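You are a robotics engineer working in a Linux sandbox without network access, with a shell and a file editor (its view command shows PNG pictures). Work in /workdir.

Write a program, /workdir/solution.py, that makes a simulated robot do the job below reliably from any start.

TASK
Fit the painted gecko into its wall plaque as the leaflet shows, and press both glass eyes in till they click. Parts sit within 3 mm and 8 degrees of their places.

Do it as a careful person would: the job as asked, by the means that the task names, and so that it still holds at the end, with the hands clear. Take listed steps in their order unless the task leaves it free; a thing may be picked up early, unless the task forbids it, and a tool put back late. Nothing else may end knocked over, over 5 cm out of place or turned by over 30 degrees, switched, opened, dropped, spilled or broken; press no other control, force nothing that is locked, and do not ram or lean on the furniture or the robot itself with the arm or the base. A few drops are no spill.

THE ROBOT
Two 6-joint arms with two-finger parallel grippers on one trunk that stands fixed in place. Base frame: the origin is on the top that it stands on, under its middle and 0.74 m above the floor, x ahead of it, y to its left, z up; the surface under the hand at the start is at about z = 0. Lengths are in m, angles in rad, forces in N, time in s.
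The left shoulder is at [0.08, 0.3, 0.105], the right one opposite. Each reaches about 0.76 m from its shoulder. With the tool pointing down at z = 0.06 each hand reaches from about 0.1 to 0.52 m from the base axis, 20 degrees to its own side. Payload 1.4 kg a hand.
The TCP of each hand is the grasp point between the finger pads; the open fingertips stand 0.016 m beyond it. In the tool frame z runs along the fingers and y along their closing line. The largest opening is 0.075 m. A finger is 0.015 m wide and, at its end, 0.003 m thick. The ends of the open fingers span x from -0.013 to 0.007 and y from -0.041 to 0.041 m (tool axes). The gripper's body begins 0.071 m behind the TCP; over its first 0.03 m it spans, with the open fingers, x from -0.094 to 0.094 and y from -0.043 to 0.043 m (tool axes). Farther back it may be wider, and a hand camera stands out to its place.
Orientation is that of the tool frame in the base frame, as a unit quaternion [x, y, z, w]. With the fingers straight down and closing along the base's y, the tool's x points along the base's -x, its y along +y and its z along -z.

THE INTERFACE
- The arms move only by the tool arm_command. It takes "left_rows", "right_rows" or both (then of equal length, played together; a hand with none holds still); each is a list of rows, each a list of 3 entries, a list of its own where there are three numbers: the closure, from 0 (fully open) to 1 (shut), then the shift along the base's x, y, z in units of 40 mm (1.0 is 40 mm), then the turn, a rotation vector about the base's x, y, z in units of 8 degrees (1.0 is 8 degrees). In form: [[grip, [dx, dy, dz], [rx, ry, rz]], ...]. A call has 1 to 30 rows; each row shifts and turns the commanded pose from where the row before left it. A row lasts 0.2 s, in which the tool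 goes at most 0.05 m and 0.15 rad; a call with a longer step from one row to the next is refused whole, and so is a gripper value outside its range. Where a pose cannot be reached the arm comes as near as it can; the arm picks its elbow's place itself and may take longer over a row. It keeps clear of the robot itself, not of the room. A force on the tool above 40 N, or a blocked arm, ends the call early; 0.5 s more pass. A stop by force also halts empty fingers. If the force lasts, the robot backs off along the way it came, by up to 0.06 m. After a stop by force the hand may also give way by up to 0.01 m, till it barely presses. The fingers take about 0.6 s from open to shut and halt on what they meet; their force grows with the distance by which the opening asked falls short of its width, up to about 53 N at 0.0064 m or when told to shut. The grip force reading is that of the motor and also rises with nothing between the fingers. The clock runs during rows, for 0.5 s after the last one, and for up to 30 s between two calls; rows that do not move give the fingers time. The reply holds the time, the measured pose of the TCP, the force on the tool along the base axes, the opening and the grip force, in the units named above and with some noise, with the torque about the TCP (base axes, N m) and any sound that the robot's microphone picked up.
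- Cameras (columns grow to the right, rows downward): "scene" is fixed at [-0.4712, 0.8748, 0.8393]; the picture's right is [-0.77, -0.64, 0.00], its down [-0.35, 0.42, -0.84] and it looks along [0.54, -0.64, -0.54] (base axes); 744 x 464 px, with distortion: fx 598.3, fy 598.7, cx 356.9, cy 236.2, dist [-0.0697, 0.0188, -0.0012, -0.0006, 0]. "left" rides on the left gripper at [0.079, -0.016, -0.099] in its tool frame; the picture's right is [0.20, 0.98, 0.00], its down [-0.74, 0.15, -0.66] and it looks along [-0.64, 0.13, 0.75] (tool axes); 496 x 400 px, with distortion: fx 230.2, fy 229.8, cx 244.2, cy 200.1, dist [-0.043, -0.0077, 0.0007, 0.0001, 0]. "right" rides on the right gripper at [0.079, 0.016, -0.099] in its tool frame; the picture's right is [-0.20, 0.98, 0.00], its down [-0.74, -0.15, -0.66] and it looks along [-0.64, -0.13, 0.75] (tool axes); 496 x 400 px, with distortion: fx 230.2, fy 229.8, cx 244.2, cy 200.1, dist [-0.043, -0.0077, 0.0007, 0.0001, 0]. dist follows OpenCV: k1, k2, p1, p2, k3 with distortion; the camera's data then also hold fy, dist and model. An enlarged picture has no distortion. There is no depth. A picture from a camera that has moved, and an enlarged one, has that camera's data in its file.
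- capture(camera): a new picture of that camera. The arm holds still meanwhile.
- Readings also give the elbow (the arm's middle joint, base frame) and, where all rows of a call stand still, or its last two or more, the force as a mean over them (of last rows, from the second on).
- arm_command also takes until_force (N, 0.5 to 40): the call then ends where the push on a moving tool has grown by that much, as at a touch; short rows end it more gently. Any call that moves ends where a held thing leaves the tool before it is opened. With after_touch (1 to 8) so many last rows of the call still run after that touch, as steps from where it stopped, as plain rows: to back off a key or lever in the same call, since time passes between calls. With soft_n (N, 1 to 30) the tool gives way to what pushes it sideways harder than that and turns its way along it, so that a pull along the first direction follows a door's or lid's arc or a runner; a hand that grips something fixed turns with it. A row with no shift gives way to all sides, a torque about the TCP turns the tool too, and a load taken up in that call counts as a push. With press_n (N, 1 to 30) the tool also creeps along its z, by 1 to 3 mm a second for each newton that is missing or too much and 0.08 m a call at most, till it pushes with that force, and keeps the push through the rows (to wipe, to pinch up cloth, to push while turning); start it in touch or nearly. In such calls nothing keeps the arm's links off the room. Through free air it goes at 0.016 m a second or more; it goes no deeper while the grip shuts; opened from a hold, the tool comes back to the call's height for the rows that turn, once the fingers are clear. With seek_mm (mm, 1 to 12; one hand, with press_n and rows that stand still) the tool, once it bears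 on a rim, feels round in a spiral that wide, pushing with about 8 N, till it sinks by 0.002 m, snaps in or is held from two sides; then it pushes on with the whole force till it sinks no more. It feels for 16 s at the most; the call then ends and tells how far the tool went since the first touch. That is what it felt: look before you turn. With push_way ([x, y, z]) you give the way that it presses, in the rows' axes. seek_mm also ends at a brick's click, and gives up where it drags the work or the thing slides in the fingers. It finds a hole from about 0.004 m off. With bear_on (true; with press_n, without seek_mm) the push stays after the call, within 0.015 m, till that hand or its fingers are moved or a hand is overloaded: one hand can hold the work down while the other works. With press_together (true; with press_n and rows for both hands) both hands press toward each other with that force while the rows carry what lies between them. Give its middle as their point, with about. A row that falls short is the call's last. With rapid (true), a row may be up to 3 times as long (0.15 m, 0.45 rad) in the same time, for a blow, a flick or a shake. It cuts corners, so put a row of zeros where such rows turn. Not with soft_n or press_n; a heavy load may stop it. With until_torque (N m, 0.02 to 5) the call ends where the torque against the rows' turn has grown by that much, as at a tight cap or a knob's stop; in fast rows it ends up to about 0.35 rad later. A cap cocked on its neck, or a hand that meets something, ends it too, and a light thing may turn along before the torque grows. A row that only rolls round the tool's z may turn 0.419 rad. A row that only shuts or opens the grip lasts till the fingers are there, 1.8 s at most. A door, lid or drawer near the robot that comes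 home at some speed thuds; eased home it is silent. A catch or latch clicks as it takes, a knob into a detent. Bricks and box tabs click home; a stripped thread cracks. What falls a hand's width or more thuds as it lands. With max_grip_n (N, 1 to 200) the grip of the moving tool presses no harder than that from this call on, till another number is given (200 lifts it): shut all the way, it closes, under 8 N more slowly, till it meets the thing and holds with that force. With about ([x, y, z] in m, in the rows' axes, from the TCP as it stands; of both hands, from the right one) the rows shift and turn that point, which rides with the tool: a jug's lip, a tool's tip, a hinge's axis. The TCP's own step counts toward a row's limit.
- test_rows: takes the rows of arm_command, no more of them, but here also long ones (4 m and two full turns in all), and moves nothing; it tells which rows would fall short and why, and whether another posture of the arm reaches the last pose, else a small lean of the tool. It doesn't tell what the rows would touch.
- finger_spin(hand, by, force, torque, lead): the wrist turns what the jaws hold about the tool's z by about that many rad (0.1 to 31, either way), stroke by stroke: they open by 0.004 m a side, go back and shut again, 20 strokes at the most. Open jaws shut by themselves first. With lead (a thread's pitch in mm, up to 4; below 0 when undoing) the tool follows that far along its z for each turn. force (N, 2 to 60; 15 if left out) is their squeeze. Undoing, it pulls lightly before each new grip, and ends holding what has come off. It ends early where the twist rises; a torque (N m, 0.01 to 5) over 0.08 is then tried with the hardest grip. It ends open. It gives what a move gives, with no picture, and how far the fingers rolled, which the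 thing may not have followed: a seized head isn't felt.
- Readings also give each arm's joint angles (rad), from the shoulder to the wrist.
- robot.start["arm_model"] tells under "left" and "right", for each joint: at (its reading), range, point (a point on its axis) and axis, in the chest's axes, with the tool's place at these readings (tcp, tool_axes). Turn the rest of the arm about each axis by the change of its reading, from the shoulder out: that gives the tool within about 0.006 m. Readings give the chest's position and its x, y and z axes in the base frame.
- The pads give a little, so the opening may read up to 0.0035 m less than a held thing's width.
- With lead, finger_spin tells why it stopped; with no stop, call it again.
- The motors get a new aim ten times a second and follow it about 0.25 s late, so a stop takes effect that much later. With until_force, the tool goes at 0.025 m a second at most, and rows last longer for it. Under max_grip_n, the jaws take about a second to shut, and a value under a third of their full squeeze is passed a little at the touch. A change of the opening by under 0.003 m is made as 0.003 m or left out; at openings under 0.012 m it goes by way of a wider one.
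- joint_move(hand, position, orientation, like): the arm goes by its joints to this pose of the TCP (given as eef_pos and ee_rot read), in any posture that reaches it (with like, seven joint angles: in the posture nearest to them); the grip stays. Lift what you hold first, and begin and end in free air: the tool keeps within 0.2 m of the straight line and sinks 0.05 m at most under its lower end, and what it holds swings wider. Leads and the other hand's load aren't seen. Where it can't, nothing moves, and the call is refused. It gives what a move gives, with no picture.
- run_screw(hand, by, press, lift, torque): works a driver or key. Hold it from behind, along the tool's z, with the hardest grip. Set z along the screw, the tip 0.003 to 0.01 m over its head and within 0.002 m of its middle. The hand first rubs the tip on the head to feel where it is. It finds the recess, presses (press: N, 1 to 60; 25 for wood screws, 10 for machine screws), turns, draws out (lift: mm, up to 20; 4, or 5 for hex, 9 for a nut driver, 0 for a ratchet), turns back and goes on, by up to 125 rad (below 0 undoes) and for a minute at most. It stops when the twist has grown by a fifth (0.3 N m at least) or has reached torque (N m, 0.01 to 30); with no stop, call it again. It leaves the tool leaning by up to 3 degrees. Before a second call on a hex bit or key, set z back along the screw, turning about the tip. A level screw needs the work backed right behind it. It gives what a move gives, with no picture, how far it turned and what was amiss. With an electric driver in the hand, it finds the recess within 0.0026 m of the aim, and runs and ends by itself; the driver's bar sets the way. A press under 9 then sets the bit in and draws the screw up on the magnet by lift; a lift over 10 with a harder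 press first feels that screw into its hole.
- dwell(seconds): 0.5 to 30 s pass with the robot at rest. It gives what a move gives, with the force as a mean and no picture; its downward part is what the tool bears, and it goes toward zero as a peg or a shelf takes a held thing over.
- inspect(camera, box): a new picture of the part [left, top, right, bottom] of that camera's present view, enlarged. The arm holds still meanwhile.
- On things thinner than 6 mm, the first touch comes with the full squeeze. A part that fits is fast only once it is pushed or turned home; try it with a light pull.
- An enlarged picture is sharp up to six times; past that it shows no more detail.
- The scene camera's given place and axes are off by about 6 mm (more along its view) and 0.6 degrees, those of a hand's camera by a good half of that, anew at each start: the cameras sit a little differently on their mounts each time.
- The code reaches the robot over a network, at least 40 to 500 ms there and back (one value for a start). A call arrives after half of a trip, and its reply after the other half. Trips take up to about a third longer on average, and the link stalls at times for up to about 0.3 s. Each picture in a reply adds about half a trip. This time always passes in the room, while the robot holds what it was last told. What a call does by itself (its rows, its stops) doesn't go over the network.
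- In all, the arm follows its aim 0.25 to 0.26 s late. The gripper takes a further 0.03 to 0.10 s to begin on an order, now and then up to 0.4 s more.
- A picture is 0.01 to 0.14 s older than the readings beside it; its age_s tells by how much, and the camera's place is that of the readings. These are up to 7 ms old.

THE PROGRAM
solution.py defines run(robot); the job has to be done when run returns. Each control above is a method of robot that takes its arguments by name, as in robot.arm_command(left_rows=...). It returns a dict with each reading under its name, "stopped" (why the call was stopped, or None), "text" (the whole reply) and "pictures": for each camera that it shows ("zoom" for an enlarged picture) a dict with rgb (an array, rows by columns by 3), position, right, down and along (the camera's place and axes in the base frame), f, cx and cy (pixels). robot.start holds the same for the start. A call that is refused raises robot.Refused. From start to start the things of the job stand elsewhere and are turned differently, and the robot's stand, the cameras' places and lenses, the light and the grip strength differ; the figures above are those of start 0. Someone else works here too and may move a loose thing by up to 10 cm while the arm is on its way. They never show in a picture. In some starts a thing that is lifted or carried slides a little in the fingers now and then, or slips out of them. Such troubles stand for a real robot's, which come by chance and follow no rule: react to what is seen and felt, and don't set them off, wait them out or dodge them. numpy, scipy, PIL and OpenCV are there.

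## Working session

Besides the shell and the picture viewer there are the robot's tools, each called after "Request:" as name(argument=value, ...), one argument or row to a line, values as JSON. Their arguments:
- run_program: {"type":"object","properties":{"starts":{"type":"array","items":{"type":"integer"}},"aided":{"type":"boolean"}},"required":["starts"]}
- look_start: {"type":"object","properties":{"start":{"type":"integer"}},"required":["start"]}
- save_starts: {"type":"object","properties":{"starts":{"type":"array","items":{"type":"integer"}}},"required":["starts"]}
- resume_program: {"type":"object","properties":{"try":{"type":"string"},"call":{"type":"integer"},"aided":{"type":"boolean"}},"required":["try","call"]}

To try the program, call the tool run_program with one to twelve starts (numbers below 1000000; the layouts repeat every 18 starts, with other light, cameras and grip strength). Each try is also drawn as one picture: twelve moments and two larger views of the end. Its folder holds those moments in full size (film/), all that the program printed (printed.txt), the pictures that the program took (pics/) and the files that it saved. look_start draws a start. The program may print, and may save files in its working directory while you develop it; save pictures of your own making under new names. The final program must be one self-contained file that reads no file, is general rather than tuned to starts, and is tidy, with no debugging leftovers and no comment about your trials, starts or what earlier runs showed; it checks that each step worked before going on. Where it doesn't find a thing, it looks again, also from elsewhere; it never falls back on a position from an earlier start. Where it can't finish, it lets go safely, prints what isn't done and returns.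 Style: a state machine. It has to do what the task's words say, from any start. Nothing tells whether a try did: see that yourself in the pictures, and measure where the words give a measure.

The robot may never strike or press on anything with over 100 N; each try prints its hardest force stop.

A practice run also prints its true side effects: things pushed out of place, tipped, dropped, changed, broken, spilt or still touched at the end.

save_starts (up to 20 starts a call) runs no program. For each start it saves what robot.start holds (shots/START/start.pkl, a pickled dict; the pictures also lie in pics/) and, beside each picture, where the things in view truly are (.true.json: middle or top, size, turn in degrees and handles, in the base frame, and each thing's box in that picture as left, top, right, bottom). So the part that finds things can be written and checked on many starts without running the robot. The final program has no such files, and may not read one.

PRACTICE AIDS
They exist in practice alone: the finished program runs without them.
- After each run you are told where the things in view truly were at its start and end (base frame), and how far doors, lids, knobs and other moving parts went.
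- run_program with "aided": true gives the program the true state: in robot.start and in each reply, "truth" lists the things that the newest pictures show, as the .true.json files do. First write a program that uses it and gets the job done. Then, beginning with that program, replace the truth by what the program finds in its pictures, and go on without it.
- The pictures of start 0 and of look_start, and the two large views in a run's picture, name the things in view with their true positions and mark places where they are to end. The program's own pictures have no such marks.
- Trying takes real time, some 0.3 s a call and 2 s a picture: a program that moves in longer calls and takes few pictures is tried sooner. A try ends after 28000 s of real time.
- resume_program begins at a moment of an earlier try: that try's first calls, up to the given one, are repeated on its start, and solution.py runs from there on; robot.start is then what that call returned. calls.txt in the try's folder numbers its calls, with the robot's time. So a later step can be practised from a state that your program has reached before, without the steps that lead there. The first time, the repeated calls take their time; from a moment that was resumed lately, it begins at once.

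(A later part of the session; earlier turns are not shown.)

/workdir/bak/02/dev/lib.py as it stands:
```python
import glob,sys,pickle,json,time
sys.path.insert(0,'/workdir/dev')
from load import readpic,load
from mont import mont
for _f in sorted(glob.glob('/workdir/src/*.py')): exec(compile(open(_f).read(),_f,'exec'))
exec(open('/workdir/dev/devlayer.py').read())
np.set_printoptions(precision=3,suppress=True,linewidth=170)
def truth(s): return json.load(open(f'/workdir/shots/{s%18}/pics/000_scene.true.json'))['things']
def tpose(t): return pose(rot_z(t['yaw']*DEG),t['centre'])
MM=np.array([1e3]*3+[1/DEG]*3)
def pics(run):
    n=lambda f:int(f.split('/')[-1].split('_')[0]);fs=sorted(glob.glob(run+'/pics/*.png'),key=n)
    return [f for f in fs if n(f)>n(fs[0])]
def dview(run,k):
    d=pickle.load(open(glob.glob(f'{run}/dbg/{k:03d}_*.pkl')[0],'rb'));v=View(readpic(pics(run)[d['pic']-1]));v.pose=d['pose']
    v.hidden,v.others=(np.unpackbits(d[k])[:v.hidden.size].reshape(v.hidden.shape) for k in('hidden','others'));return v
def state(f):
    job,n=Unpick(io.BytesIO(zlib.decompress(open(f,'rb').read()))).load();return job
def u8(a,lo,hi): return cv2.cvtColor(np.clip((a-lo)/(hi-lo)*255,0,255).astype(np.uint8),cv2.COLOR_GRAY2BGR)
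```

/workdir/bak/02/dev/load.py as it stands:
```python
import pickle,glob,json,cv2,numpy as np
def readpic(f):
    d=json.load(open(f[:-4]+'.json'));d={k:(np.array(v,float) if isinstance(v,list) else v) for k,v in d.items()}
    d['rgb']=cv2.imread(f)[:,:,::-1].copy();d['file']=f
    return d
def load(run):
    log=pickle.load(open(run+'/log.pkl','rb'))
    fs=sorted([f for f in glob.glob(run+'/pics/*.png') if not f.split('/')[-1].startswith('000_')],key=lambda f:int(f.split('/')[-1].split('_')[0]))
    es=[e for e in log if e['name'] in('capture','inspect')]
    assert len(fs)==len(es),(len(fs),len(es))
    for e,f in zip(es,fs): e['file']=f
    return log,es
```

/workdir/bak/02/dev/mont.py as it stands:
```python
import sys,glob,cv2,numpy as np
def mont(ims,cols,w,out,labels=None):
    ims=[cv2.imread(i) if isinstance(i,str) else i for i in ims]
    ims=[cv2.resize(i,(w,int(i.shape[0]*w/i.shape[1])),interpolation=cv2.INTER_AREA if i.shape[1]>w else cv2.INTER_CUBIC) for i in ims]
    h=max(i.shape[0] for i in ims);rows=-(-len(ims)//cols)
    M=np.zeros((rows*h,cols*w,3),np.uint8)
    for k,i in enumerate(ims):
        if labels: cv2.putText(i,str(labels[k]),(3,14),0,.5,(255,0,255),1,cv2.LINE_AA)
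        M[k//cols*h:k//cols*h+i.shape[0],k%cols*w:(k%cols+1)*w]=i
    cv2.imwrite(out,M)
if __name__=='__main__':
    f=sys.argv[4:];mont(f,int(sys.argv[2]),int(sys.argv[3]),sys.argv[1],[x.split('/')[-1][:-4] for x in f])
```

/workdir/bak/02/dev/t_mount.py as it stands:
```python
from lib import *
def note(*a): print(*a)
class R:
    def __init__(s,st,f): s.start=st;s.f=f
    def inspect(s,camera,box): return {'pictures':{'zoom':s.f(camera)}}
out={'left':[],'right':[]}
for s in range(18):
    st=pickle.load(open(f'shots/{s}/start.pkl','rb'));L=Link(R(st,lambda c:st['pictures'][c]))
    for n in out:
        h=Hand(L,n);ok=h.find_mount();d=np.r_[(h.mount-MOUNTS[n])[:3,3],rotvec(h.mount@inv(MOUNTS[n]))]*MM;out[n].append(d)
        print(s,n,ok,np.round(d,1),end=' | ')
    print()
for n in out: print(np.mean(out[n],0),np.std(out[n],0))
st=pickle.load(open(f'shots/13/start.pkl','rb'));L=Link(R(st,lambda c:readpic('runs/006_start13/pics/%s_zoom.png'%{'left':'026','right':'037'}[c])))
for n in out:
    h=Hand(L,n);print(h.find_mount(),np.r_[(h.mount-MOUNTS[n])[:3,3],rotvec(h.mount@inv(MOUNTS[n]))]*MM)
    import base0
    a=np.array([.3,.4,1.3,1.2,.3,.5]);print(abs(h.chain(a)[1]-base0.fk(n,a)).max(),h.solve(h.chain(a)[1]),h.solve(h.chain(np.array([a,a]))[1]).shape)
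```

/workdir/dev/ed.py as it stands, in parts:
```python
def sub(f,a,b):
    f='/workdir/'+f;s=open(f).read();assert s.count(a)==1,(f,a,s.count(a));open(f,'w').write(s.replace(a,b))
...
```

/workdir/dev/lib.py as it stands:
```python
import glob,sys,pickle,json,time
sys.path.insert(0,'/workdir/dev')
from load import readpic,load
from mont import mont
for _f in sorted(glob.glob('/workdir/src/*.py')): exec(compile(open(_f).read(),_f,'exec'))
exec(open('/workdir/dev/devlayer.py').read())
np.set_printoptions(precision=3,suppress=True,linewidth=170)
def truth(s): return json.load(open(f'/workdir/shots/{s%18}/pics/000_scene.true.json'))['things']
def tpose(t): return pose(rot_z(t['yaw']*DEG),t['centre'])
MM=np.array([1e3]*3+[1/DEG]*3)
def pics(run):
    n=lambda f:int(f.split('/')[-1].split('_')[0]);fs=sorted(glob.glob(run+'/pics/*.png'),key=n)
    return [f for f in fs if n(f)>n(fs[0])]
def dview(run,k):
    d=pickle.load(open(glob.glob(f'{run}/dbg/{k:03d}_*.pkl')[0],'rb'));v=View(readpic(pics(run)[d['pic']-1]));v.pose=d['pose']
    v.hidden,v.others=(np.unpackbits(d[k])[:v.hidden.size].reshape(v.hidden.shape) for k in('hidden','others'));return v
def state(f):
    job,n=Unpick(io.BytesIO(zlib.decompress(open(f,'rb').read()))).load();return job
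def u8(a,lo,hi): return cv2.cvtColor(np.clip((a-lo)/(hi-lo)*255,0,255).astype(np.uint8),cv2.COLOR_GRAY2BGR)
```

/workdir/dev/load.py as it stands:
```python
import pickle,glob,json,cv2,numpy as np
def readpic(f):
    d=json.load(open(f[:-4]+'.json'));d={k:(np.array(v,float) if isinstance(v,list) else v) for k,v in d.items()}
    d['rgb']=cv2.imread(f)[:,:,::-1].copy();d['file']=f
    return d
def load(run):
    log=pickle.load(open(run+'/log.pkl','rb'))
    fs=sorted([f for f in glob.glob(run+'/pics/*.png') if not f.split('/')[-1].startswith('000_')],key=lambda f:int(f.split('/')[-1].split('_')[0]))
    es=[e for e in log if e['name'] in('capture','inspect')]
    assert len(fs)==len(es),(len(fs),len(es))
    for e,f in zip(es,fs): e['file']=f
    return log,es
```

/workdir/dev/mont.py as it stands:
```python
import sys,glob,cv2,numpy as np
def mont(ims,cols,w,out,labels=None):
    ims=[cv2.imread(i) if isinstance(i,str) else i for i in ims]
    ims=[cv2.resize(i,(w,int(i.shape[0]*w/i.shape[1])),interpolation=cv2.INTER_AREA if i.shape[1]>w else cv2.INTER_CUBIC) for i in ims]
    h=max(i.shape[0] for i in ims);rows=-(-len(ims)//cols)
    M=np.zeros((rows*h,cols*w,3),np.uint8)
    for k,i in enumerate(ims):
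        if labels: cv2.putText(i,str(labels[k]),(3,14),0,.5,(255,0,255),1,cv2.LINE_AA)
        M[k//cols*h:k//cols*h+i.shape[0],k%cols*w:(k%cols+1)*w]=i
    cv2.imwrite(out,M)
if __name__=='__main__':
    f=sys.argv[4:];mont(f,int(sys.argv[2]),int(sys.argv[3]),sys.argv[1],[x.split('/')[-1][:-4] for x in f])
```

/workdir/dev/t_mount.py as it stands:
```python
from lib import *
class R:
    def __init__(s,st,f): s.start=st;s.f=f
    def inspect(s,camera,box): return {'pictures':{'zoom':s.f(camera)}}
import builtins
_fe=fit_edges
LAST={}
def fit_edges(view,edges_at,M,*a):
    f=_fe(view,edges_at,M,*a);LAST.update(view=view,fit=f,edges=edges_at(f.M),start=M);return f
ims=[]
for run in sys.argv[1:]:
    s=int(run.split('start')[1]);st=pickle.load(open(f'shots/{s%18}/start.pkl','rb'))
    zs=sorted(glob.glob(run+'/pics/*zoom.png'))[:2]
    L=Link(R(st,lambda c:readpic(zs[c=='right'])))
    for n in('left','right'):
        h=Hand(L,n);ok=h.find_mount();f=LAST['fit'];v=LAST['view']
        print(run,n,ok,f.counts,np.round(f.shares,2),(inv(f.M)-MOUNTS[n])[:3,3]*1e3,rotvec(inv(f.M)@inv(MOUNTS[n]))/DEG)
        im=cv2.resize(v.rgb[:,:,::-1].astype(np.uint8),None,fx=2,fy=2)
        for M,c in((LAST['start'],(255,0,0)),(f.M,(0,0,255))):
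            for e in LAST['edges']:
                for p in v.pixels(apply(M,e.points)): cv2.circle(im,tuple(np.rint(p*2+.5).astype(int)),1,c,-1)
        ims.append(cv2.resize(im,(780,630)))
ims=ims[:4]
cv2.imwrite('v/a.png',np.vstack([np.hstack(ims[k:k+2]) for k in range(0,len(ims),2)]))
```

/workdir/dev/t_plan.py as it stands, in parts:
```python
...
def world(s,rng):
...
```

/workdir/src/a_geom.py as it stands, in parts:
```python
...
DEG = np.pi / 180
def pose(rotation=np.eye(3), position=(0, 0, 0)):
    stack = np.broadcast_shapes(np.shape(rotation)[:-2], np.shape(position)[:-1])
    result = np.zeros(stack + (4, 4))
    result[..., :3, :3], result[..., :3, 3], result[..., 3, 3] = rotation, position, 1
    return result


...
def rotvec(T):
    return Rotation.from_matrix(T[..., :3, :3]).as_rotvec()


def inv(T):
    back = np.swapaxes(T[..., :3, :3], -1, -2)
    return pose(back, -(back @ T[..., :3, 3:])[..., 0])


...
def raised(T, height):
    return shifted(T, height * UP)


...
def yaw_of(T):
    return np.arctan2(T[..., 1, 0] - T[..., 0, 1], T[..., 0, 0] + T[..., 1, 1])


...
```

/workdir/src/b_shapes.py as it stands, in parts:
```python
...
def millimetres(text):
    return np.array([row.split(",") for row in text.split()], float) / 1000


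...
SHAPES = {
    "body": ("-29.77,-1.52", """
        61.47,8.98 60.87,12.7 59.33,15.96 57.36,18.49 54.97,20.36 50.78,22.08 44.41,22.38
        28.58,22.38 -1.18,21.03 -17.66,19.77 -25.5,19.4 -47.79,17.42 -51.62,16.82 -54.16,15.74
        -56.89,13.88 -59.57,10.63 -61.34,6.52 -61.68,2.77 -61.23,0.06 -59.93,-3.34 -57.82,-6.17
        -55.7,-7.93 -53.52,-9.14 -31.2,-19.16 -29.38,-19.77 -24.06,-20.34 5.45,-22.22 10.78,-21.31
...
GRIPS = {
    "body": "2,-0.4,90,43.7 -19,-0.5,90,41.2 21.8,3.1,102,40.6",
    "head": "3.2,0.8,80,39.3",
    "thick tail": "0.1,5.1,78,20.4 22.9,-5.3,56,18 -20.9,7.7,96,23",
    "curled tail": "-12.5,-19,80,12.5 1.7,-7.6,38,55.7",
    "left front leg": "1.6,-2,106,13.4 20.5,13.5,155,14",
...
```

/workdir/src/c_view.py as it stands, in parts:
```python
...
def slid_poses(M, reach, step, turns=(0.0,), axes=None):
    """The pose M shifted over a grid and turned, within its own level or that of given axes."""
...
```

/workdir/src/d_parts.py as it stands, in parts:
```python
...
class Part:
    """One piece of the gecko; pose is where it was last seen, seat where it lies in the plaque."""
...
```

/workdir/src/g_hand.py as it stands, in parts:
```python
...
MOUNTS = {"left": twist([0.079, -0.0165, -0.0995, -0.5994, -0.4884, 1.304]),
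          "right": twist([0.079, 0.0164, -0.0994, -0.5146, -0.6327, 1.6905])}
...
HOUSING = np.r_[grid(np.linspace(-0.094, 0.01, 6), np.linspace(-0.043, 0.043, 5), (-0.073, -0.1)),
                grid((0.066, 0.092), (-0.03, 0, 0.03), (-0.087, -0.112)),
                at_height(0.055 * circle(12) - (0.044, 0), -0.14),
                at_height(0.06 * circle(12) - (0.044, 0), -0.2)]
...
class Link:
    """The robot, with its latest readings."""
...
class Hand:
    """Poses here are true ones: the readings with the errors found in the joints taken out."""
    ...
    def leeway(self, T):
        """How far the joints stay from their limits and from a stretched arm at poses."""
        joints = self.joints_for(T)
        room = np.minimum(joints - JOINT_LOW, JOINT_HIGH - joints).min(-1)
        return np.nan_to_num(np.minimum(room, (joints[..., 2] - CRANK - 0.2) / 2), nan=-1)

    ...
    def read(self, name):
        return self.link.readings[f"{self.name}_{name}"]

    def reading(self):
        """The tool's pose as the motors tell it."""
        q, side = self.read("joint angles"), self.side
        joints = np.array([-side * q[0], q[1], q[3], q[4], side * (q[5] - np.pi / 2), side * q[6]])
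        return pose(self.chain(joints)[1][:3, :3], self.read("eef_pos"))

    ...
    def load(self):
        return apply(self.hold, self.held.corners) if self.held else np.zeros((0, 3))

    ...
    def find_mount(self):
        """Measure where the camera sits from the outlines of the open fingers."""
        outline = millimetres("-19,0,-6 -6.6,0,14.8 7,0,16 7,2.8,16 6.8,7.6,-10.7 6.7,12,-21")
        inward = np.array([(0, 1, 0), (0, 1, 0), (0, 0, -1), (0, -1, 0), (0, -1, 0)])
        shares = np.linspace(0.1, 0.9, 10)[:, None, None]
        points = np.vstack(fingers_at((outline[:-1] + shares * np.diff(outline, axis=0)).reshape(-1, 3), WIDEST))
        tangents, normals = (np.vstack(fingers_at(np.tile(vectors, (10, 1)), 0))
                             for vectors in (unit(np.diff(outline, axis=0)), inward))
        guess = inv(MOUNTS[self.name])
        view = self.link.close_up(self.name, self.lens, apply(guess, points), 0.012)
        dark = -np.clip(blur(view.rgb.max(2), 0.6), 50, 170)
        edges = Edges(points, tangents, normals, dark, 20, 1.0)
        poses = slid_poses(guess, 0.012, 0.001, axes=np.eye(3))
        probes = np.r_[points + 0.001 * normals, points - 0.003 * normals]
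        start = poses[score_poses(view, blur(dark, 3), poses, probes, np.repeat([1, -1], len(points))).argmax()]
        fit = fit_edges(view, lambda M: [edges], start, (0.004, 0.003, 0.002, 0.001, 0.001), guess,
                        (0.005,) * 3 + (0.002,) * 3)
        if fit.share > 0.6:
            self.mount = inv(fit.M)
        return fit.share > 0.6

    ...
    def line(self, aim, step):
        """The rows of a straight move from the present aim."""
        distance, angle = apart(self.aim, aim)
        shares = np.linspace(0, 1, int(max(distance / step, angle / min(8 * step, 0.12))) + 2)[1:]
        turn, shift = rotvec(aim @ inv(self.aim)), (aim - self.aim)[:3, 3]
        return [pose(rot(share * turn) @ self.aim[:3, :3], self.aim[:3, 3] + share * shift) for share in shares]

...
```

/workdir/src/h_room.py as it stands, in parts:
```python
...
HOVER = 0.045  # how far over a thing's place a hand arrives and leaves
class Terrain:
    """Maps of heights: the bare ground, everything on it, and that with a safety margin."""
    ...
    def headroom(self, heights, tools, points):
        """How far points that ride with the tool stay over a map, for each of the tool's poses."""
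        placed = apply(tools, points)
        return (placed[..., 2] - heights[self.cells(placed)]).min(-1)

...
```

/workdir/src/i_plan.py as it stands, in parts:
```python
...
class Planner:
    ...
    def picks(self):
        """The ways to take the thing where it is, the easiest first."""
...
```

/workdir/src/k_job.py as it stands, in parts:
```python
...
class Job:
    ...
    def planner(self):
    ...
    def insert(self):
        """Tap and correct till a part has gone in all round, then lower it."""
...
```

View /workdir/v/a.png

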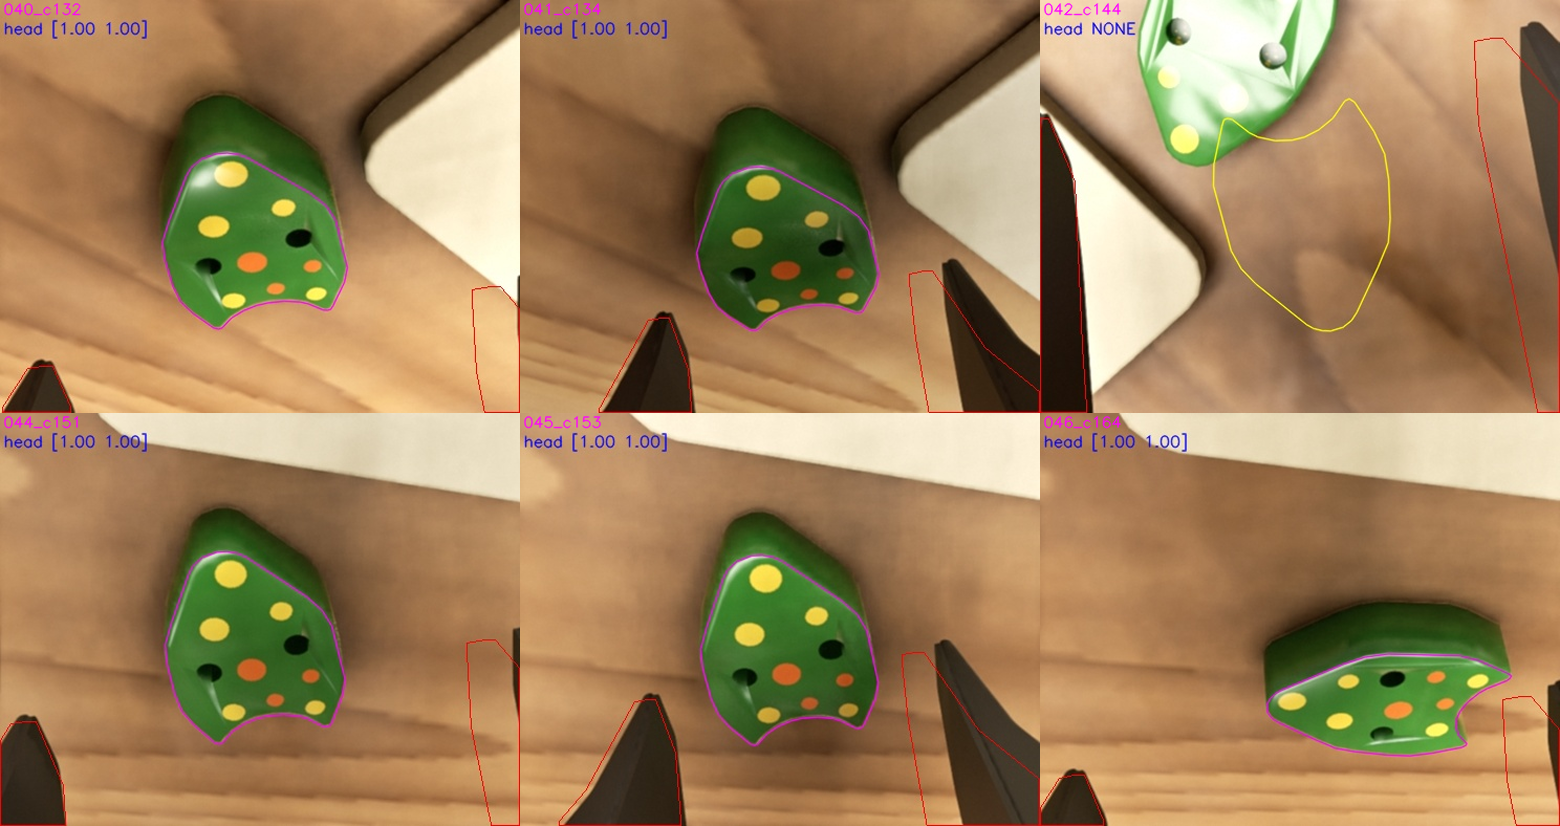

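```bash
cd /workdir; sed -i 's/^ims=\[\]/import lib; lib.fit_edges=fit_edges\nims=[]/' dev/t_mount.py; python3 dev/t_mount.py runs/016_start3 runs/016_start0 runs/016_start4 runs/016_start5 runs/012_start1 runs/012_start2
```

```text
runs/016_start3 left True [np.int64(100)] [0.95] [ 2.621 -2.835  2.311] [-0.247  0.062  0.212]
runs/016_start3 right False [np.int64(100)] [0.5] [-4.565 -5.362  3.769] [ 0.063 -0.057  0.006]
runs/016_start0 left True [np.int64(100)] [0.96] [-1.156  2.841  1.829] [-0.333  0.049  0.248]
runs/016_start0 right True [np.int64(100)] [0.96] [ 4.566 -1.269 -4.426] [ 0.109  0.104 -0.071]
runs/016_start4 left True [np.int64(100)] [0.95] [2.367 0.401 2.663] [-0.054  0.071  0.022]
runs/016_start4 right True [np.int64(100)] [0.96] [3.403 0.926 1.211] [ 0.014  0.124 -0.005]
runs/016_start5 left True [np.int64(100)] [0.95] [-0.449 -1.956  7.363] [-0.329  0.051  0.242]
runs/016_start5 right True [np.int64(100)] [0.96] [4.612 2.429 0.178] [0.022 0.046 0.022]
runs/012_start1 left True [np.int64(100)] [0.86] [1.16  2.984 4.643] [ 0.008  0.102 -0.072]
runs/012_start1 right True [np.int64(100)] [0.96] [ 4.992  1.985 -1.333] [ 0.284 -0.003 -0.231]
runs/012_start2 left True [np.int64(100)] [0.96] [ 1.313  0.116 -0.019] [-0.19   0.054  0.149]
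runs/012_start2 right True [np.int64(100)] [0.86] [ 4.263  1.287 -6.42 ] [ 0.276  0.012 -0.283]
```

View /workdir/v/a.png

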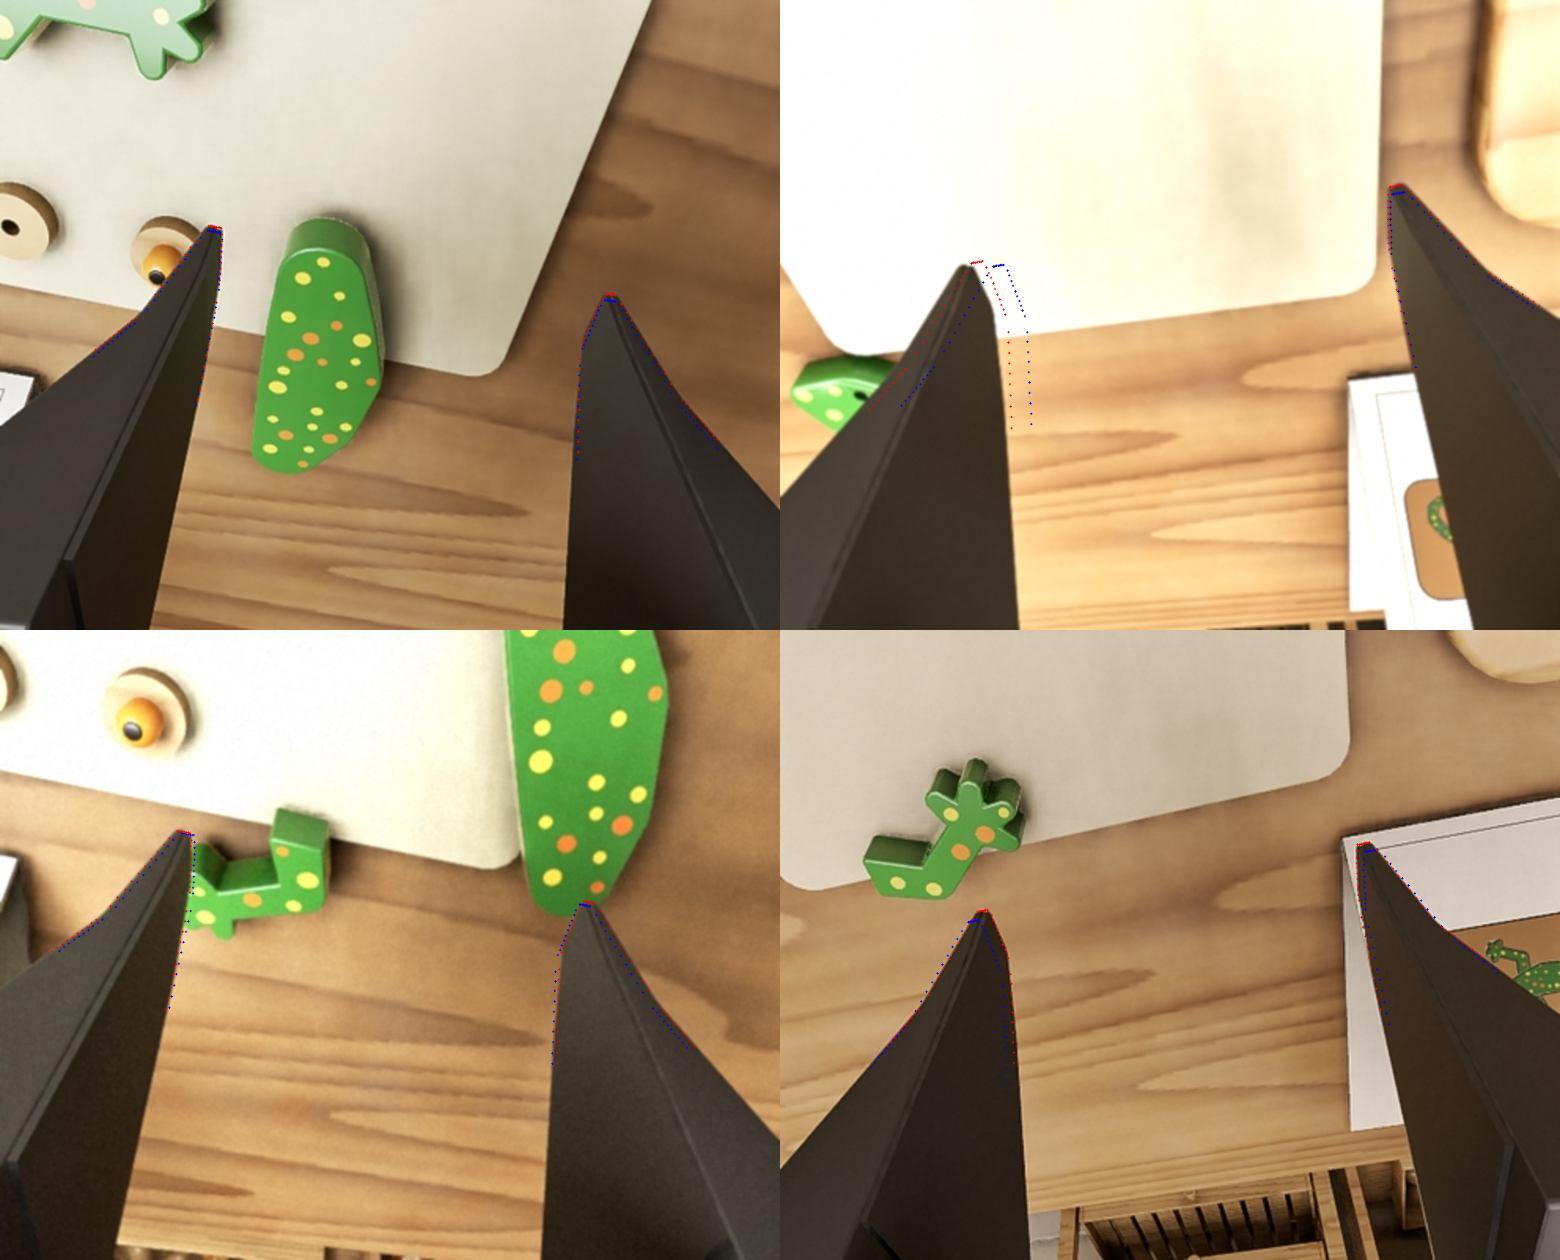

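```bash
cd /workdir; cat > dev/t.py <<'E'
from lib import *
class R:
    def __init__(s,st): s.start=st
for s in range(0,18,2):
    st=pickle.load(open(f'shots/{s}/start.pkl','rb'));L=Link(R(st))
    for n in('left','right'):
        h=Hand(L,n);T=inv(h.reading())@h.lens.pose
        print(s,n,np.round(np.r_[(T-MOUNTS[n])[:3,3],rotvec(T@inv(MOUNTS[n]))]*MM,1),round(h.lens.focal[0],1),end=' | ')
    print()
E
python3 dev/t.py
```

```text
0 left [-0.2 -0.4 -0.1 -0.   0.   0. ] 230.2 | 0 right [ 0.7  0.7  0.  -0.  -0.  -0. ] 230.2 | 
2 left [ 1.1  0.6 -0.4  0.   0.1  0. ] 230.2 | 2 right [-0.5  0.6  0.   0.1 -0.1 -0.1] 230.2 | 
4 left [ 0.1 -1.2 -0.3  0.   0.1  0. ] 230.2 | 4 right [ 0.8  1.   0.1  0.   0.  -0. ] 230.2 | 
6 left [-0.4 -0.9 -0.5  0.   0.1 -0. ] 230.2 | 6 right [ 0.8 -0.1 -0.1  0.   0.  -0.1] 230.2 | 
8 left [-1.5 -0.9  1.7  0.  -0.   0. ] 230.2 | 8 right [ 0.9  0.2 -0.1  0.   0.  -0. ] 230.2 | 
10 left [ 0.3 -0.6  0.  -0.1 -0.1  0. ] 230.2 | 10 right [ 0.1  0.7  0.2 -0.1 -0.1  0. ] 230.2 | 
12 left [ 0.8  1.1  0.1 -0.   0.1  0.1] 230.2 | 12 right [-0.8 -0.   0.1  0.   0.  -0.1] 230.2 | 
14 left [-0.1 -1.1 -0.1 -0.  -0.  -0.1] 230.2 | 14 right [ 0.9  0.3 -0.1  0.  -0.1 -0.1] 230.2 | 
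16 left [ 0.   1.1 -0.1 -0.   0.  -0.1] 230.2 | 16 right [-1.  -0.3 -0.2  0.   0.2 -0. ] 230.2 | 
```

```bash
cd /workdir; cat > dev/e1.py <<'E'
from ed import *
sub('g_hand','''        poses = slid_poses(guess, 0.012, 0.001, axes=np.eye(3))
''','''        poses = np.vstack([slid_poses(raised(guess, depth), 0.014, 0.001, axes=np.eye(3))
                           for depth in np.arange(-0.021, 0.022, 0.003)])
''')
sub('g_hand','''                        (0.005,) * 3 + (0.002,) * 3)
        if fit.share > 0.6:
            self.mount = inv(fit.M)
        return fit.share > 0.6''','''                        (0.005, 0.005, 0.008) + (0.002,) * 3)
        if fit.share > 0.7:
            self.mount = inv(fit.M)
        return fit.share > 0.7''')
E
cat dev/ed.py; python3 dev/e1.py; python3 dev/t_mount.py runs/016_start3 runs/016_start0 runs/016_start4 runs/016_start5 runs/012_start1 runs/012_start2; cat dev/t_plan.py
```

```text
def sub(f,a,b):
    f='/workdir/'+f;s=open(f).read();assert s.count(a)==1,(f,a,s.count(a));open(f,'w').write(s.replace(a,b))
def between(f,a,b,new):
    f='/workdir/'+f;s=open(f).read();assert s.count(a)==1,(f,a,s.count(a));i=s.index(a);j=s.index(b,i+len(a)) if b else len(s);open(f,'w').write(s[:i]+new+s[j:])
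runs/016_start3 left True [np.int64(100)] [0.95] [ 2.621 -2.835  2.311] [-0.247  0.062  0.212]
runs/016_start3 right False [np.int64(100)] [0.5] [-4.565 -5.362  3.769] [ 0.063 -0.057  0.006]
runs/016_start0 left True [np.int64(100)] [0.96] [-1.156  2.841  1.829] [-0.333  0.049  0.248]
runs/016_start0 right True [np.int64(100)] [0.96] [ 4.566 -1.269 -4.426] [ 0.109  0.104 -0.071]
runs/016_start4 left True [np.int64(100)] [0.95] [2.367 0.401 2.663] [-0.054  0.071  0.022]
runs/016_start4 right True [np.int64(100)] [0.96] [3.403 0.926 1.211] [ 0.014  0.124 -0.005]
runs/016_start5 left True [np.int64(100)] [0.95] [-0.449 -1.956  7.363] [-0.329  0.051  0.242]
runs/016_start5 right True [np.int64(100)] [0.96] [4.612 2.429 0.178] [0.022 0.046 0.022]
runs/012_start1 left True [np.int64(100)] [0.86] [1.16  2.984 4.643] [ 0.008  0.102 -0.072]
runs/012_start1 right True [np.int64(100)] [0.96] [ 4.992  1.985 -1.333] [ 0.284 -0.003 -0.231]
runs/012_start2 left True [np.int64(100)] [0.96] [ 1.313  0.116 -0.019] [-0.19   0.054  0.149]
runs/012_start2 right True [np.int64(100)] [0.86] [ 4.263  1.287 -6.42 ] [ 0.276  0.012 -0.283]
from lib import *
from t_names import LONG
class FakeLink:
    def __init__(s): s.readings=pickle.load(open('shots/0/start.pkl','rb'))
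class W:
    def things(s): return s.parts+s.eyes
def world(s,rng):
    w=W();l=FakeLink();w.hands=[Hand(l,'left'),Hand(l,'right')];w.parts=[Part(n) for n in SHAPES];w.eyes=[];w.plaque=Plaque(w.parts);w.boards=[];w.suspects=[];w.setbacks=[];w.holders=[]
    for h in w.hands: h.errors[:6]=rng.normal(0,.025,6)
    for t in truth(s):
        T=tpose(t);n=t['name']
        if n in LONG: next(p for p in w.parts if p.name==LONG[n]).pose=T
        elif n=='glass eye':
            e=Eye();w.eyes.append(e)
            if t['tilt']<20: e.pose=pose(position=(*t['centre'][:2],.018));w.holders.append(e.pose[:3,3])
            else: e.pose=flat_pose(*t['centre'][:2],t['foot_top_z'][0],t['yaw']*DEG+np.pi)@Eye.resting
        elif 'plaque' in n: w.plaque.pose=T
        elif 'gecko board' in n: w.boards.append(T)
        elif 'leaflet' in n: w.leaflet=flat_pose(*t['centre'][:2],0,(t['yaw']+90)*DEG)@pose(position=(-.0965,0,0))
    return w
def desc(m):
    z=m.grip.tool[:3,:3]
    return '%s%s c%.1f lean%.0f gap%.0f'%(m.hand.name[0],'F' if m.final else 's(%.2f,%.2f)'%tuple(m.goal[:2,3]),m.cost,np.arcsin(m.pick[2,0])/DEG,m.gap*1e3)
if __name__=='__main__':
  rng=np.random.default_rng(1)
  for s in map(int,sys.argv[1:]):
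    w=world(s,rng);out=[];t0=time.time();free=[0,1]
    for th in w.parts+sorted(w.eyes,key=lambda e:e.standing()):
        o=[]
        for k in range(4):
            if isinstance(th,Eye): seats=np.concatenate([w.parts[1].pose@pose(position=SOCKETS[i])@yaws(24) for i in free])
            else: seats=(w.plaque.pose@th.place)[None]
            m=Planner(w,th,seats).plan()
            if m is None: o.append('NONE');break
            o.append(desc(m));th.pose=m.goal
            if m.final:
                if isinstance(th,Eye): free.remove(int(norm(apply(w.parts[1].pose,SOCKETS)-m.goal[:3,3]).argmin()))
                break
        out.append(th.name[:1]+th.name.split()[-2][:1]*1 if ' ' in th.name else th.name);out[-1]+=': '+' > '.join(o)
    print(s,'%.1fs'%(time.time()-t0),' | '.join(out),flush=True)Traceback (most recent call last):
  File "/workdir/dev/e1.py", line 2, in <module>
    sub('g_hand','''        poses = slid_poses(guess, 0.012, 0.001, axes=np.eye(3))
    ~~~^^^^^^^^^^^^^^^^^^^^^^^^^^^^^^^^^^^^^^^^^^^^^^^^^^^^^^^^^^^^^^^^^^^^^^^^^^^^
    ''','''        poses = np.vstack([slid_poses(raised(guess, depth), 0.014, 0.001, axes=np.eye(3))
    ^^^^^^^^^^^^^^^^^^^^^^^^^^^^^^^^^^^^^^^^^^^^^^^^^^^^^^^^^^^^^^^^^^^^^^^^^^^^^^^^^^^^^^^^^^^^^^^^
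                               for depth in np.arange(-0.021, 0.022, 0.003)])
                               ^^^^^^^^^^^^^^^^^^^^^^^^^^^^^^^^^^^^^^^^^^^^^^
    ''')
    ^^^^
  File "/workdir/dev/ed.py", line 2, in sub
    f='/workdir/'+f;s=open(f).read();assert s.count(a)==1,(f,a,s.count(a));open(f,'w').write(s.replace(a,b))
                      ~~~~^^^
FileNotFoundError: [Errno 2] No such file or directory: '/workdir/g_hand'
```

```bash
cd /workdir; cat > dev/ed.py <<'E'
import glob
def _f(f): return '/workdir/'+f if '/' in f else glob.glob('/workdir/src/'+f+'*')[0]
def sub(f,a,b):
    f=_f(f);s=open(f).read();assert s.count(a)==1,(f,a,s.count(a));open(f,'w').write(s.replace(a,b))
def between(f,a,b,new):
    f=_f(f);s=open(f).read();assert s.count(a)==1,(f,a,s.count(a));i=s.index(a);j=s.index(b,i+len(a)) if b else len(s);open(f,'w').write(s[:i]+new+s[j:])
E
python3 dev/e1.py; python3 dev/t_mount.py runs/016_start3 runs/016_start0 runs/016_start4 runs/016_start5 runs/012_start1 runs/012_start2 | cut -c1-120
cat > dev/t.py <<'E'
from lib import *
for f in ['runs/016_start5/state/0164_APPROACH.pkl',sorted(glob.glob('runs/016_start3/state/*APPROACH*'))[-1]]:
    j=state(f);w=j.world;p=j.planner()
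    print(j.thing.name,j.thing.pose[:3,3],yaw_of(j.thing.pose)/DEG,len(p.picks()),[(round(c,1),h.name) for c,h,*_ in p.picks()[:5]])
    for h in w.hands:
        T=np.array([j.thing.pose@g.tool for g in p.grips])
        print(h.name,'leeway',np.round(h.leeway(T)[::2],2));print('  raised',np.round(h.leeway(raised(T,HOVER))[::2],2))
    print('room',np.round(p.terrain.headroom(p.terrain.wide,T,HOUSING)[::2]*1e3))
E
python3 dev/t.py
```

```text
runs/016_start3 left True [np.int64(100)] [0.95] [ 2.62  -2.835  2.313] [-0.247  0.062  0.212]
runs/016_start3 right True [np.int64(100)] [0.94] [-6.632 -4.504  7.051] [0.008 0.03  0.13 ]
runs/016_start0 left True [np.int64(100)] [0.96] [-1.156  2.841  1.83 ] [-0.333  0.049  0.248]
runs/016_start0 right True [np.int64(100)] [0.96] [ 4.567 -1.269 -4.431] [ 0.109  0.105 -0.071]
runs/016_start4 left True [np.int64(100)] [0.95] [2.366 0.401 2.665] [-0.054  0.071  0.022]
runs/016_start4 right True [np.int64(100)] [0.96] [3.402 0.926 1.212] [ 0.015  0.124 -0.005]
runs/016_start5 left True [np.int64(100)] [0.95] [-0.451 -1.957  7.369] [-0.33   0.05   0.242]
runs/016_start5 right True [np.int64(100)] [0.96] [4.611 2.429 0.178] [0.022 0.046 0.022]
runs/012_start1 left True [np.int64(100)] [0.86] [1.159 2.983 4.647] [ 0.008  0.102 -0.073]
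runs/012_start1 right True [np.int64(100)] [0.96] [ 4.992  1.985 -1.334] [ 0.284 -0.003 -0.231]
runs/012_start2 left True [np.int64(100)] [0.96] [ 1.313  0.116 -0.019] [-0.19   0.054  0.149]
runs/012_start2 right True [np.int64(100)] [0.86] [ 4.266  1.286 -6.429] [ 0.275  0.012 -0.284]
curled tail [0.153 0.226 0.015] -72.22031081609137 0 []
left leeway [ 0.16  0.28  0.33  0.41  0.49  0.43 -1.1  -1.   -0.83 -0.45  0.16  0.18  0.19  0.37  0.37  0.4   0.45  0.47 -0.64 -0.34  0.06  0.36  0.35  0.37]
  raised [ 0.2   0.33  0.33  0.31  0.27  0.22 -1.1  -1.   -0.82 -0.44  0.06 -0.01  0.14  0.25  0.3   0.3   0.28  0.25 -0.64 -0.33  0.06  0.26  0.28  0.27]
right leeway [-1.   -1.   -1.   -0.89 -0.83 -0.79  0.52  0.33 -1.   -1.   -1.   -1.   -1.   -1.   -1.   -0.51 -0.53 -0.57  0.53  0.34  0.02 -1.   -1.   -1.  ]
  raised [-1.   -1.   -1.   -0.89 -0.83 -0.79  0.47  0.25 -1.   -1.   -1.   -1.   -1.   -1.   -1.   -0.51 -0.53 -0.57  0.47  0.26 -1.   -1.   -1.   -1.  ]
room [-134. -108.  -85.  -82.  -54.  -47.  -53.  -66.  -76.  -82. -103. -125.  -78.  -79.  -75.  -75.  -77.  -87.  -98.  -71.  -76.  -75.  -78.  -81.]
head [ 0.549 -0.375  0.008] 102.49309117331231 0 []
left leeway [-1. -1. -1. -1. -1. -1. -1. -1. -1. -1. -1. -1.]
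  raised [-1. -1. -1. -1. -1. -1. -1. -1. -1. -1. -1. -1.]
right leeway [-1.   -0.17  0.03  0.15  0.22  0.26  0.17  0.14  0.07 -0.09 -1.   -1.  ]
  raised [-1.   -1.   -1.   -0.08  0.03  0.08 -0.06 -1.   -1.   -1.   -1.   -1.  ]
room [ 41.  67.  84.  87.  -8. -58. -39. -13.  35.  87.  74.  52.]
```

```bash
cd /workdir; cat dev/grasps.py; cat dev/x_self.py; python3 - <<'E'
import sys; sys.path.insert(0,'dev')
from lib import *
im=np.full((900,1500,3),255,np.uint8)
for k,n in enumerate(SHAPES):
    p=Part(n);o=np.array([190+370*(k%4),220+440*(k//4)]);S=3200
    cv2.polylines(im,[np.rint(p.outline*S*(1,-1)+o).astype(np.int32)],True,(0,120,0),2)
    cv2.putText(im,n,tuple(o+(-100,-170)),0,.7,(0,0,0),1)
    for x,y,a,w in millimetres(GRIPS[n]):
        a=a*1000*DEG;d=np.array([np.cos(a),np.sin(a)]);t=np.array([-d[1],d[0]])
        for s in(1,-1):
            c=np.array([x,y])+s*d*w/2
            cv2.line(im,*[tuple(np.rint((c+u*.007*t)*S*(1,-1)+o).astype(int)) for u in(1,-1)],(0,0,255),2)
cv2.imwrite('v/a.png',im)
E
```

```text
from lib import *
out={}
ims=[]
placed=[]
for name,(place,outline,dots) in SHAPES.items():
    P=millimetres(outline);pl=millimetres(place)[0]
    pts,nrm=along_outline(P,.0003)
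    m=cv2.moments((P*1e3).astype(np.float32));com=np.array([m['m10'],m['m01']])/m['m00']/1e3
    others=np.vstack([along_outline(Q,.0005)[0] for Q in placed])-pl if placed else np.zeros((0,2))
    res=[]
    for ang in np.arange(0,180,2):
        d=np.array([np.cos(ang*DEG),np.sin(ang*DEG)]);t=np.array([d[1],-d[0]])
        u,v=pts@t,pts@d;nd=nrm@d;ou,ov=others@t,others@d
        def contact(off,half):
            k=abs(u-off)<half
            if k.sum()<5: return []
            # groups along v: material intervals
            us=np.linspace(off-half,off+half,9);vs=np.arange(v[k].min(),v[k].max()+.0005,.0005)
            occ=np.zeros(len(vs),bool);occ[np.clip(((v[k]-vs[0])/.0005).astype(int),0,len(vs)-1)]=True
            mid=vs[:,None]*d+off*t;occ|=depth_inside(P,mid)>0
            lab,n=ndimage.label(ndimage.binary_closing(np.pad(occ,5),iterations=3)[5:-5]);iv=[(vs[s[0].start],vs[s[0].stop-1]+.0005) for s in ndimage.find_objects(lab)]
            r=[]
            for i in range(n):
                for j in range(i,n):
                    kk=k&(v>=iv[i][0]-1e-4)&(v<=iv[j][1]+1e-4);lo,hi=v[kk].min(),v[kk].max()
                    a=kk&(v<lo+.0006);b=kk&(v>hi-.0006)
                    ov_=min(u[a].max(),u[b].max())-max(u[a].min(),u[b].min())
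                    r.append((lo,hi,ov_,min(np.median(-nd[a]),np.median(nd[b])),min(np.ptp(u[a]),np.ptp(u[b])),max(np.ptp(u[a]),np.ptp(u[b]))))
            return r
        for off in np.arange(-.04,.04,.001):
            for lo,hi,o,n_,sp,sp2 in contact(off,.0068):
                w=hi-lo
                if w>.058 or w<.009 or o<.001 or n_<np.cos(14*DEG): continue
                # free room each side within +-9.5mm (source), others within +-13 (dest)
                k=abs(u-off)<.0095
                if ((v[k]>hi+.0012)&(v[k]<hi+.012)).any() or ((v[k]<lo-.0012)&(v[k]>lo-.012)).any(): continue
                k=abs(u-off)<.0125
                room=min(np.r_[v[k&(v>hi+.0035)]-hi,lo-v[k&(v<lo-.0035)],.03]);
                k=abs(ou-off)<.013
                if ((ov[k]>lo-.010)&(ov[k]<hi+.010)).any(): continue
                c=off*t+(lo+hi)/2*d
                res.append((ang,off,w,o,sp,sp2,room,abs(off-com@t),*c,abs((lo+hi)/2-com@d)))
    R=np.array(res)
    # robustness: count of neighbours in (angle, offset)
    rob=np.array([((abs((R[:,0]-r[0]+90)%180-90)<=4)&(norm(R[:,8:10]-r[8:10])<.0035)&(abs(R[:,2]-r[2])<.003)).sum() for r in R])
    sc=rob/5+R[:,3]*300+R[:,4]*200-R[:,7]*150+np.minimum(R[:,6],.015)*150
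    pick=[]
    for i in np.argsort(-sc):
        if all(abs((R[i,0]-R[j,0]+90)%180-90)>18 or norm(R[i,8:10]-R[j,8:10])>.02 for j in pick): pick.append(i)
    print(name,'com',com*1e3)
    im=np.full((300,480,3),255,np.uint8);px=lambda p:np.rint(np.asarray(p)*[3500,-3500]+[240,150]).astype(np.int32)
    cv2.fillPoly(im,[px(P)],(150,220,150))
    for Q in placed: cv2.fillPoly(im,[px(Q-pl)],(200,200,200))
    for n,i in enumerate(pick[:6]):
        r=R[i];print('  %d: %.1f,%.1f,%d,%.1f'%(n,r[8]*1e3,r[9]*1e3,r[0],r[2]*1e3),' score %.1f rob %d overlap %.1f spans %.1f %.1f room %.0f comoff %.0f'%(sc[i],rob[i],*(r[3:8]*1e3)))
        d=np.array([np.cos(r[0]*DEG),np.sin(r[0]*DEG)]);t=np.array([d[1],-d[0]]);col=[(0,0,255),(255,0,0),(0,140,255),(200,0,200),(0,0,0),(120,120,0)][n]
        for s in(1,-1):
            c=r[8:10]+s*d*(r[2]/2+.001);cv2.line(im,px(c+.0068*t),px(c-.0068*t),col,3);cv2.putText(im,str(n),px(c+s*d*.005),0,.5,col)
    ims.append(im);placed.append(P+pl)
cv2.imwrite('v/f.png',np.vstack([np.hstack(ims[:4]),np.hstack(ims[4:])]))
def experiment(job):
    out=[];robot=DEV['robot']
    for hand in job.world.hands:
      for what,centre,az in(('base',hand.base,0.0),('base',hand.base,-hand.side*.9),('pole',np.zeros(3),0.0)):
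        if what=='base' and (hand.side>0)!=(az==0): continue
        for z in(.025,.08):
          for lean in(-24,0,24):
            for yaw in range(-180,180,30):
                d=np.array([np.cos(az),np.sin(az),0]);R=rot_z(az+yaw*DEG)@DOWN@rot_y(lean*DEG)
                rs=np.arange(.25,.059,-.01);Ts=pose(R,centre+rs[:,None]*d+z*UP);ok=hand.leeway(Ts)>.02
                if not ok[0]: continue
                n=np.cumprod(ok).sum();path=list(hand.chain(np.linspace(hand.joints(),hand.joints_for(Ts[0]),9))[1][1:-1])+list(Ts[:n])
                rows=[];P=hand.aim
                for T in path: rows.append([0,((T-P)[:3,3]/.04).tolist(),(rotvec(T@inv(P))/(8*DEG)).tolist()]);P=T
                r=robot.test_rows(**{hand.name+'_rows':rows});out.append((hand.name,what,az,z,lean,yaw,Ts[:n],r['text']))
    pickle.dump(out,open('self.pkl','wb'));print(len(out),out[0][-1],out[3][-1])
```

View /workdir/v/a.png

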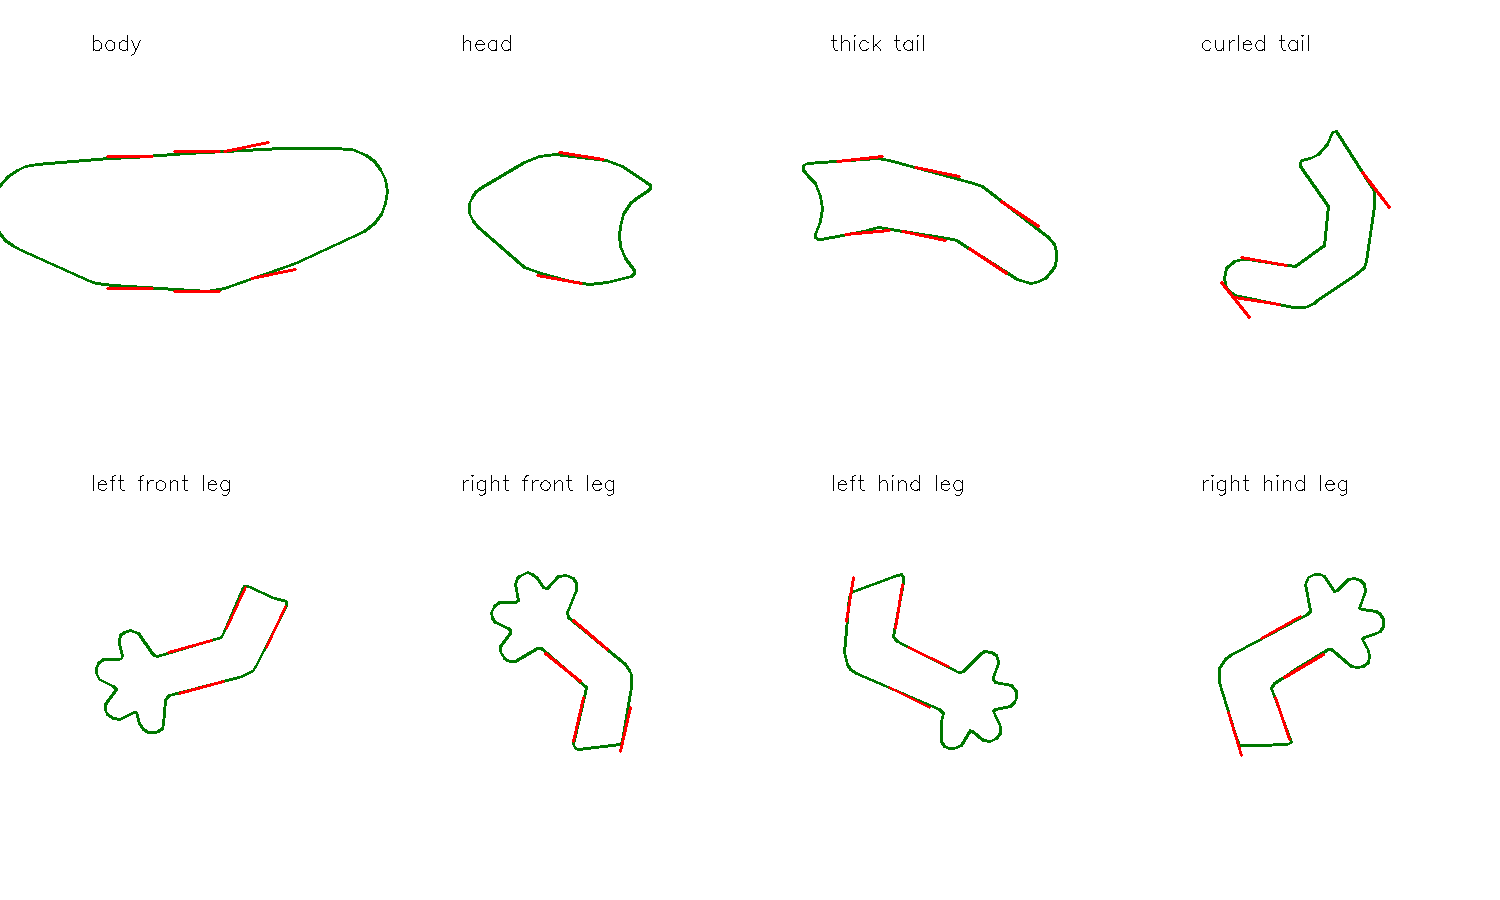

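```bash
cd /workdir; cat > dev/t.py <<'E'
from lib import *
from t_plan import world
out=pickle.load(open('dev/self.pkl','rb'))
print(out[3][-1][:400])
w=world(0,np.random.default_rng(0));w.parts=[];w.eyes=[];w.boards=[];w.plaque.pose=None;t=Terrain(w)
rows={}
for name,what,az,z,lean,yaw,Ts,text in out:
    m=re.findall(r'[Rr]ows? (\d+)',text) if 'fall short' in text else []
    n=int(m[0])-1-7 if m else len(Ts)
    k=np.cumprod(t.headroom(t.wide,Ts,HOUSING)>.003).sum()
    rows.setdefault((name,what,az,z,lean),[]).append('%d:%s%d/%d'%(yaw,'' if m else '<',26-n,26-k))
for k,v in rows.items():
    if k[0]=='left' or k[1]=='base': print(k,' '.join(v))
E
python3 dev/t.py
```

```text
Traceback (most recent call last):
  File "/workdir/dev/t.py", line 4, in <module>
    print(out[3][-1][:400])
          ~~~~~~~~~~^^^^^^
TypeError: 'float' object is not subscriptable
```

```bash
cd /workdir; ls runs/*/self.pkl; python3 - <<'E'
import pickle
out=pickle.load(open('dev/self.pkl','rb'));print(len(out),[type(x).__name__ for x in out[0]], [x for x in out[0] if not hasattr(x,'shape')])
E
```

```text
runs/009_start1/self.pkl
184 ['str', 'str', 'ndarray', 'ndarray', 'str', 'int', 'int', 'float'] ['left', 'base', "left hand would fall short: row 21, 22, 23, 24, 25, 26, 27 (row 21: the arm would meet the robot's body; short by 0.013 m and 0.0 rad; no clear posture reaches the last pose from here)", -24, -90, 0.025]
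```

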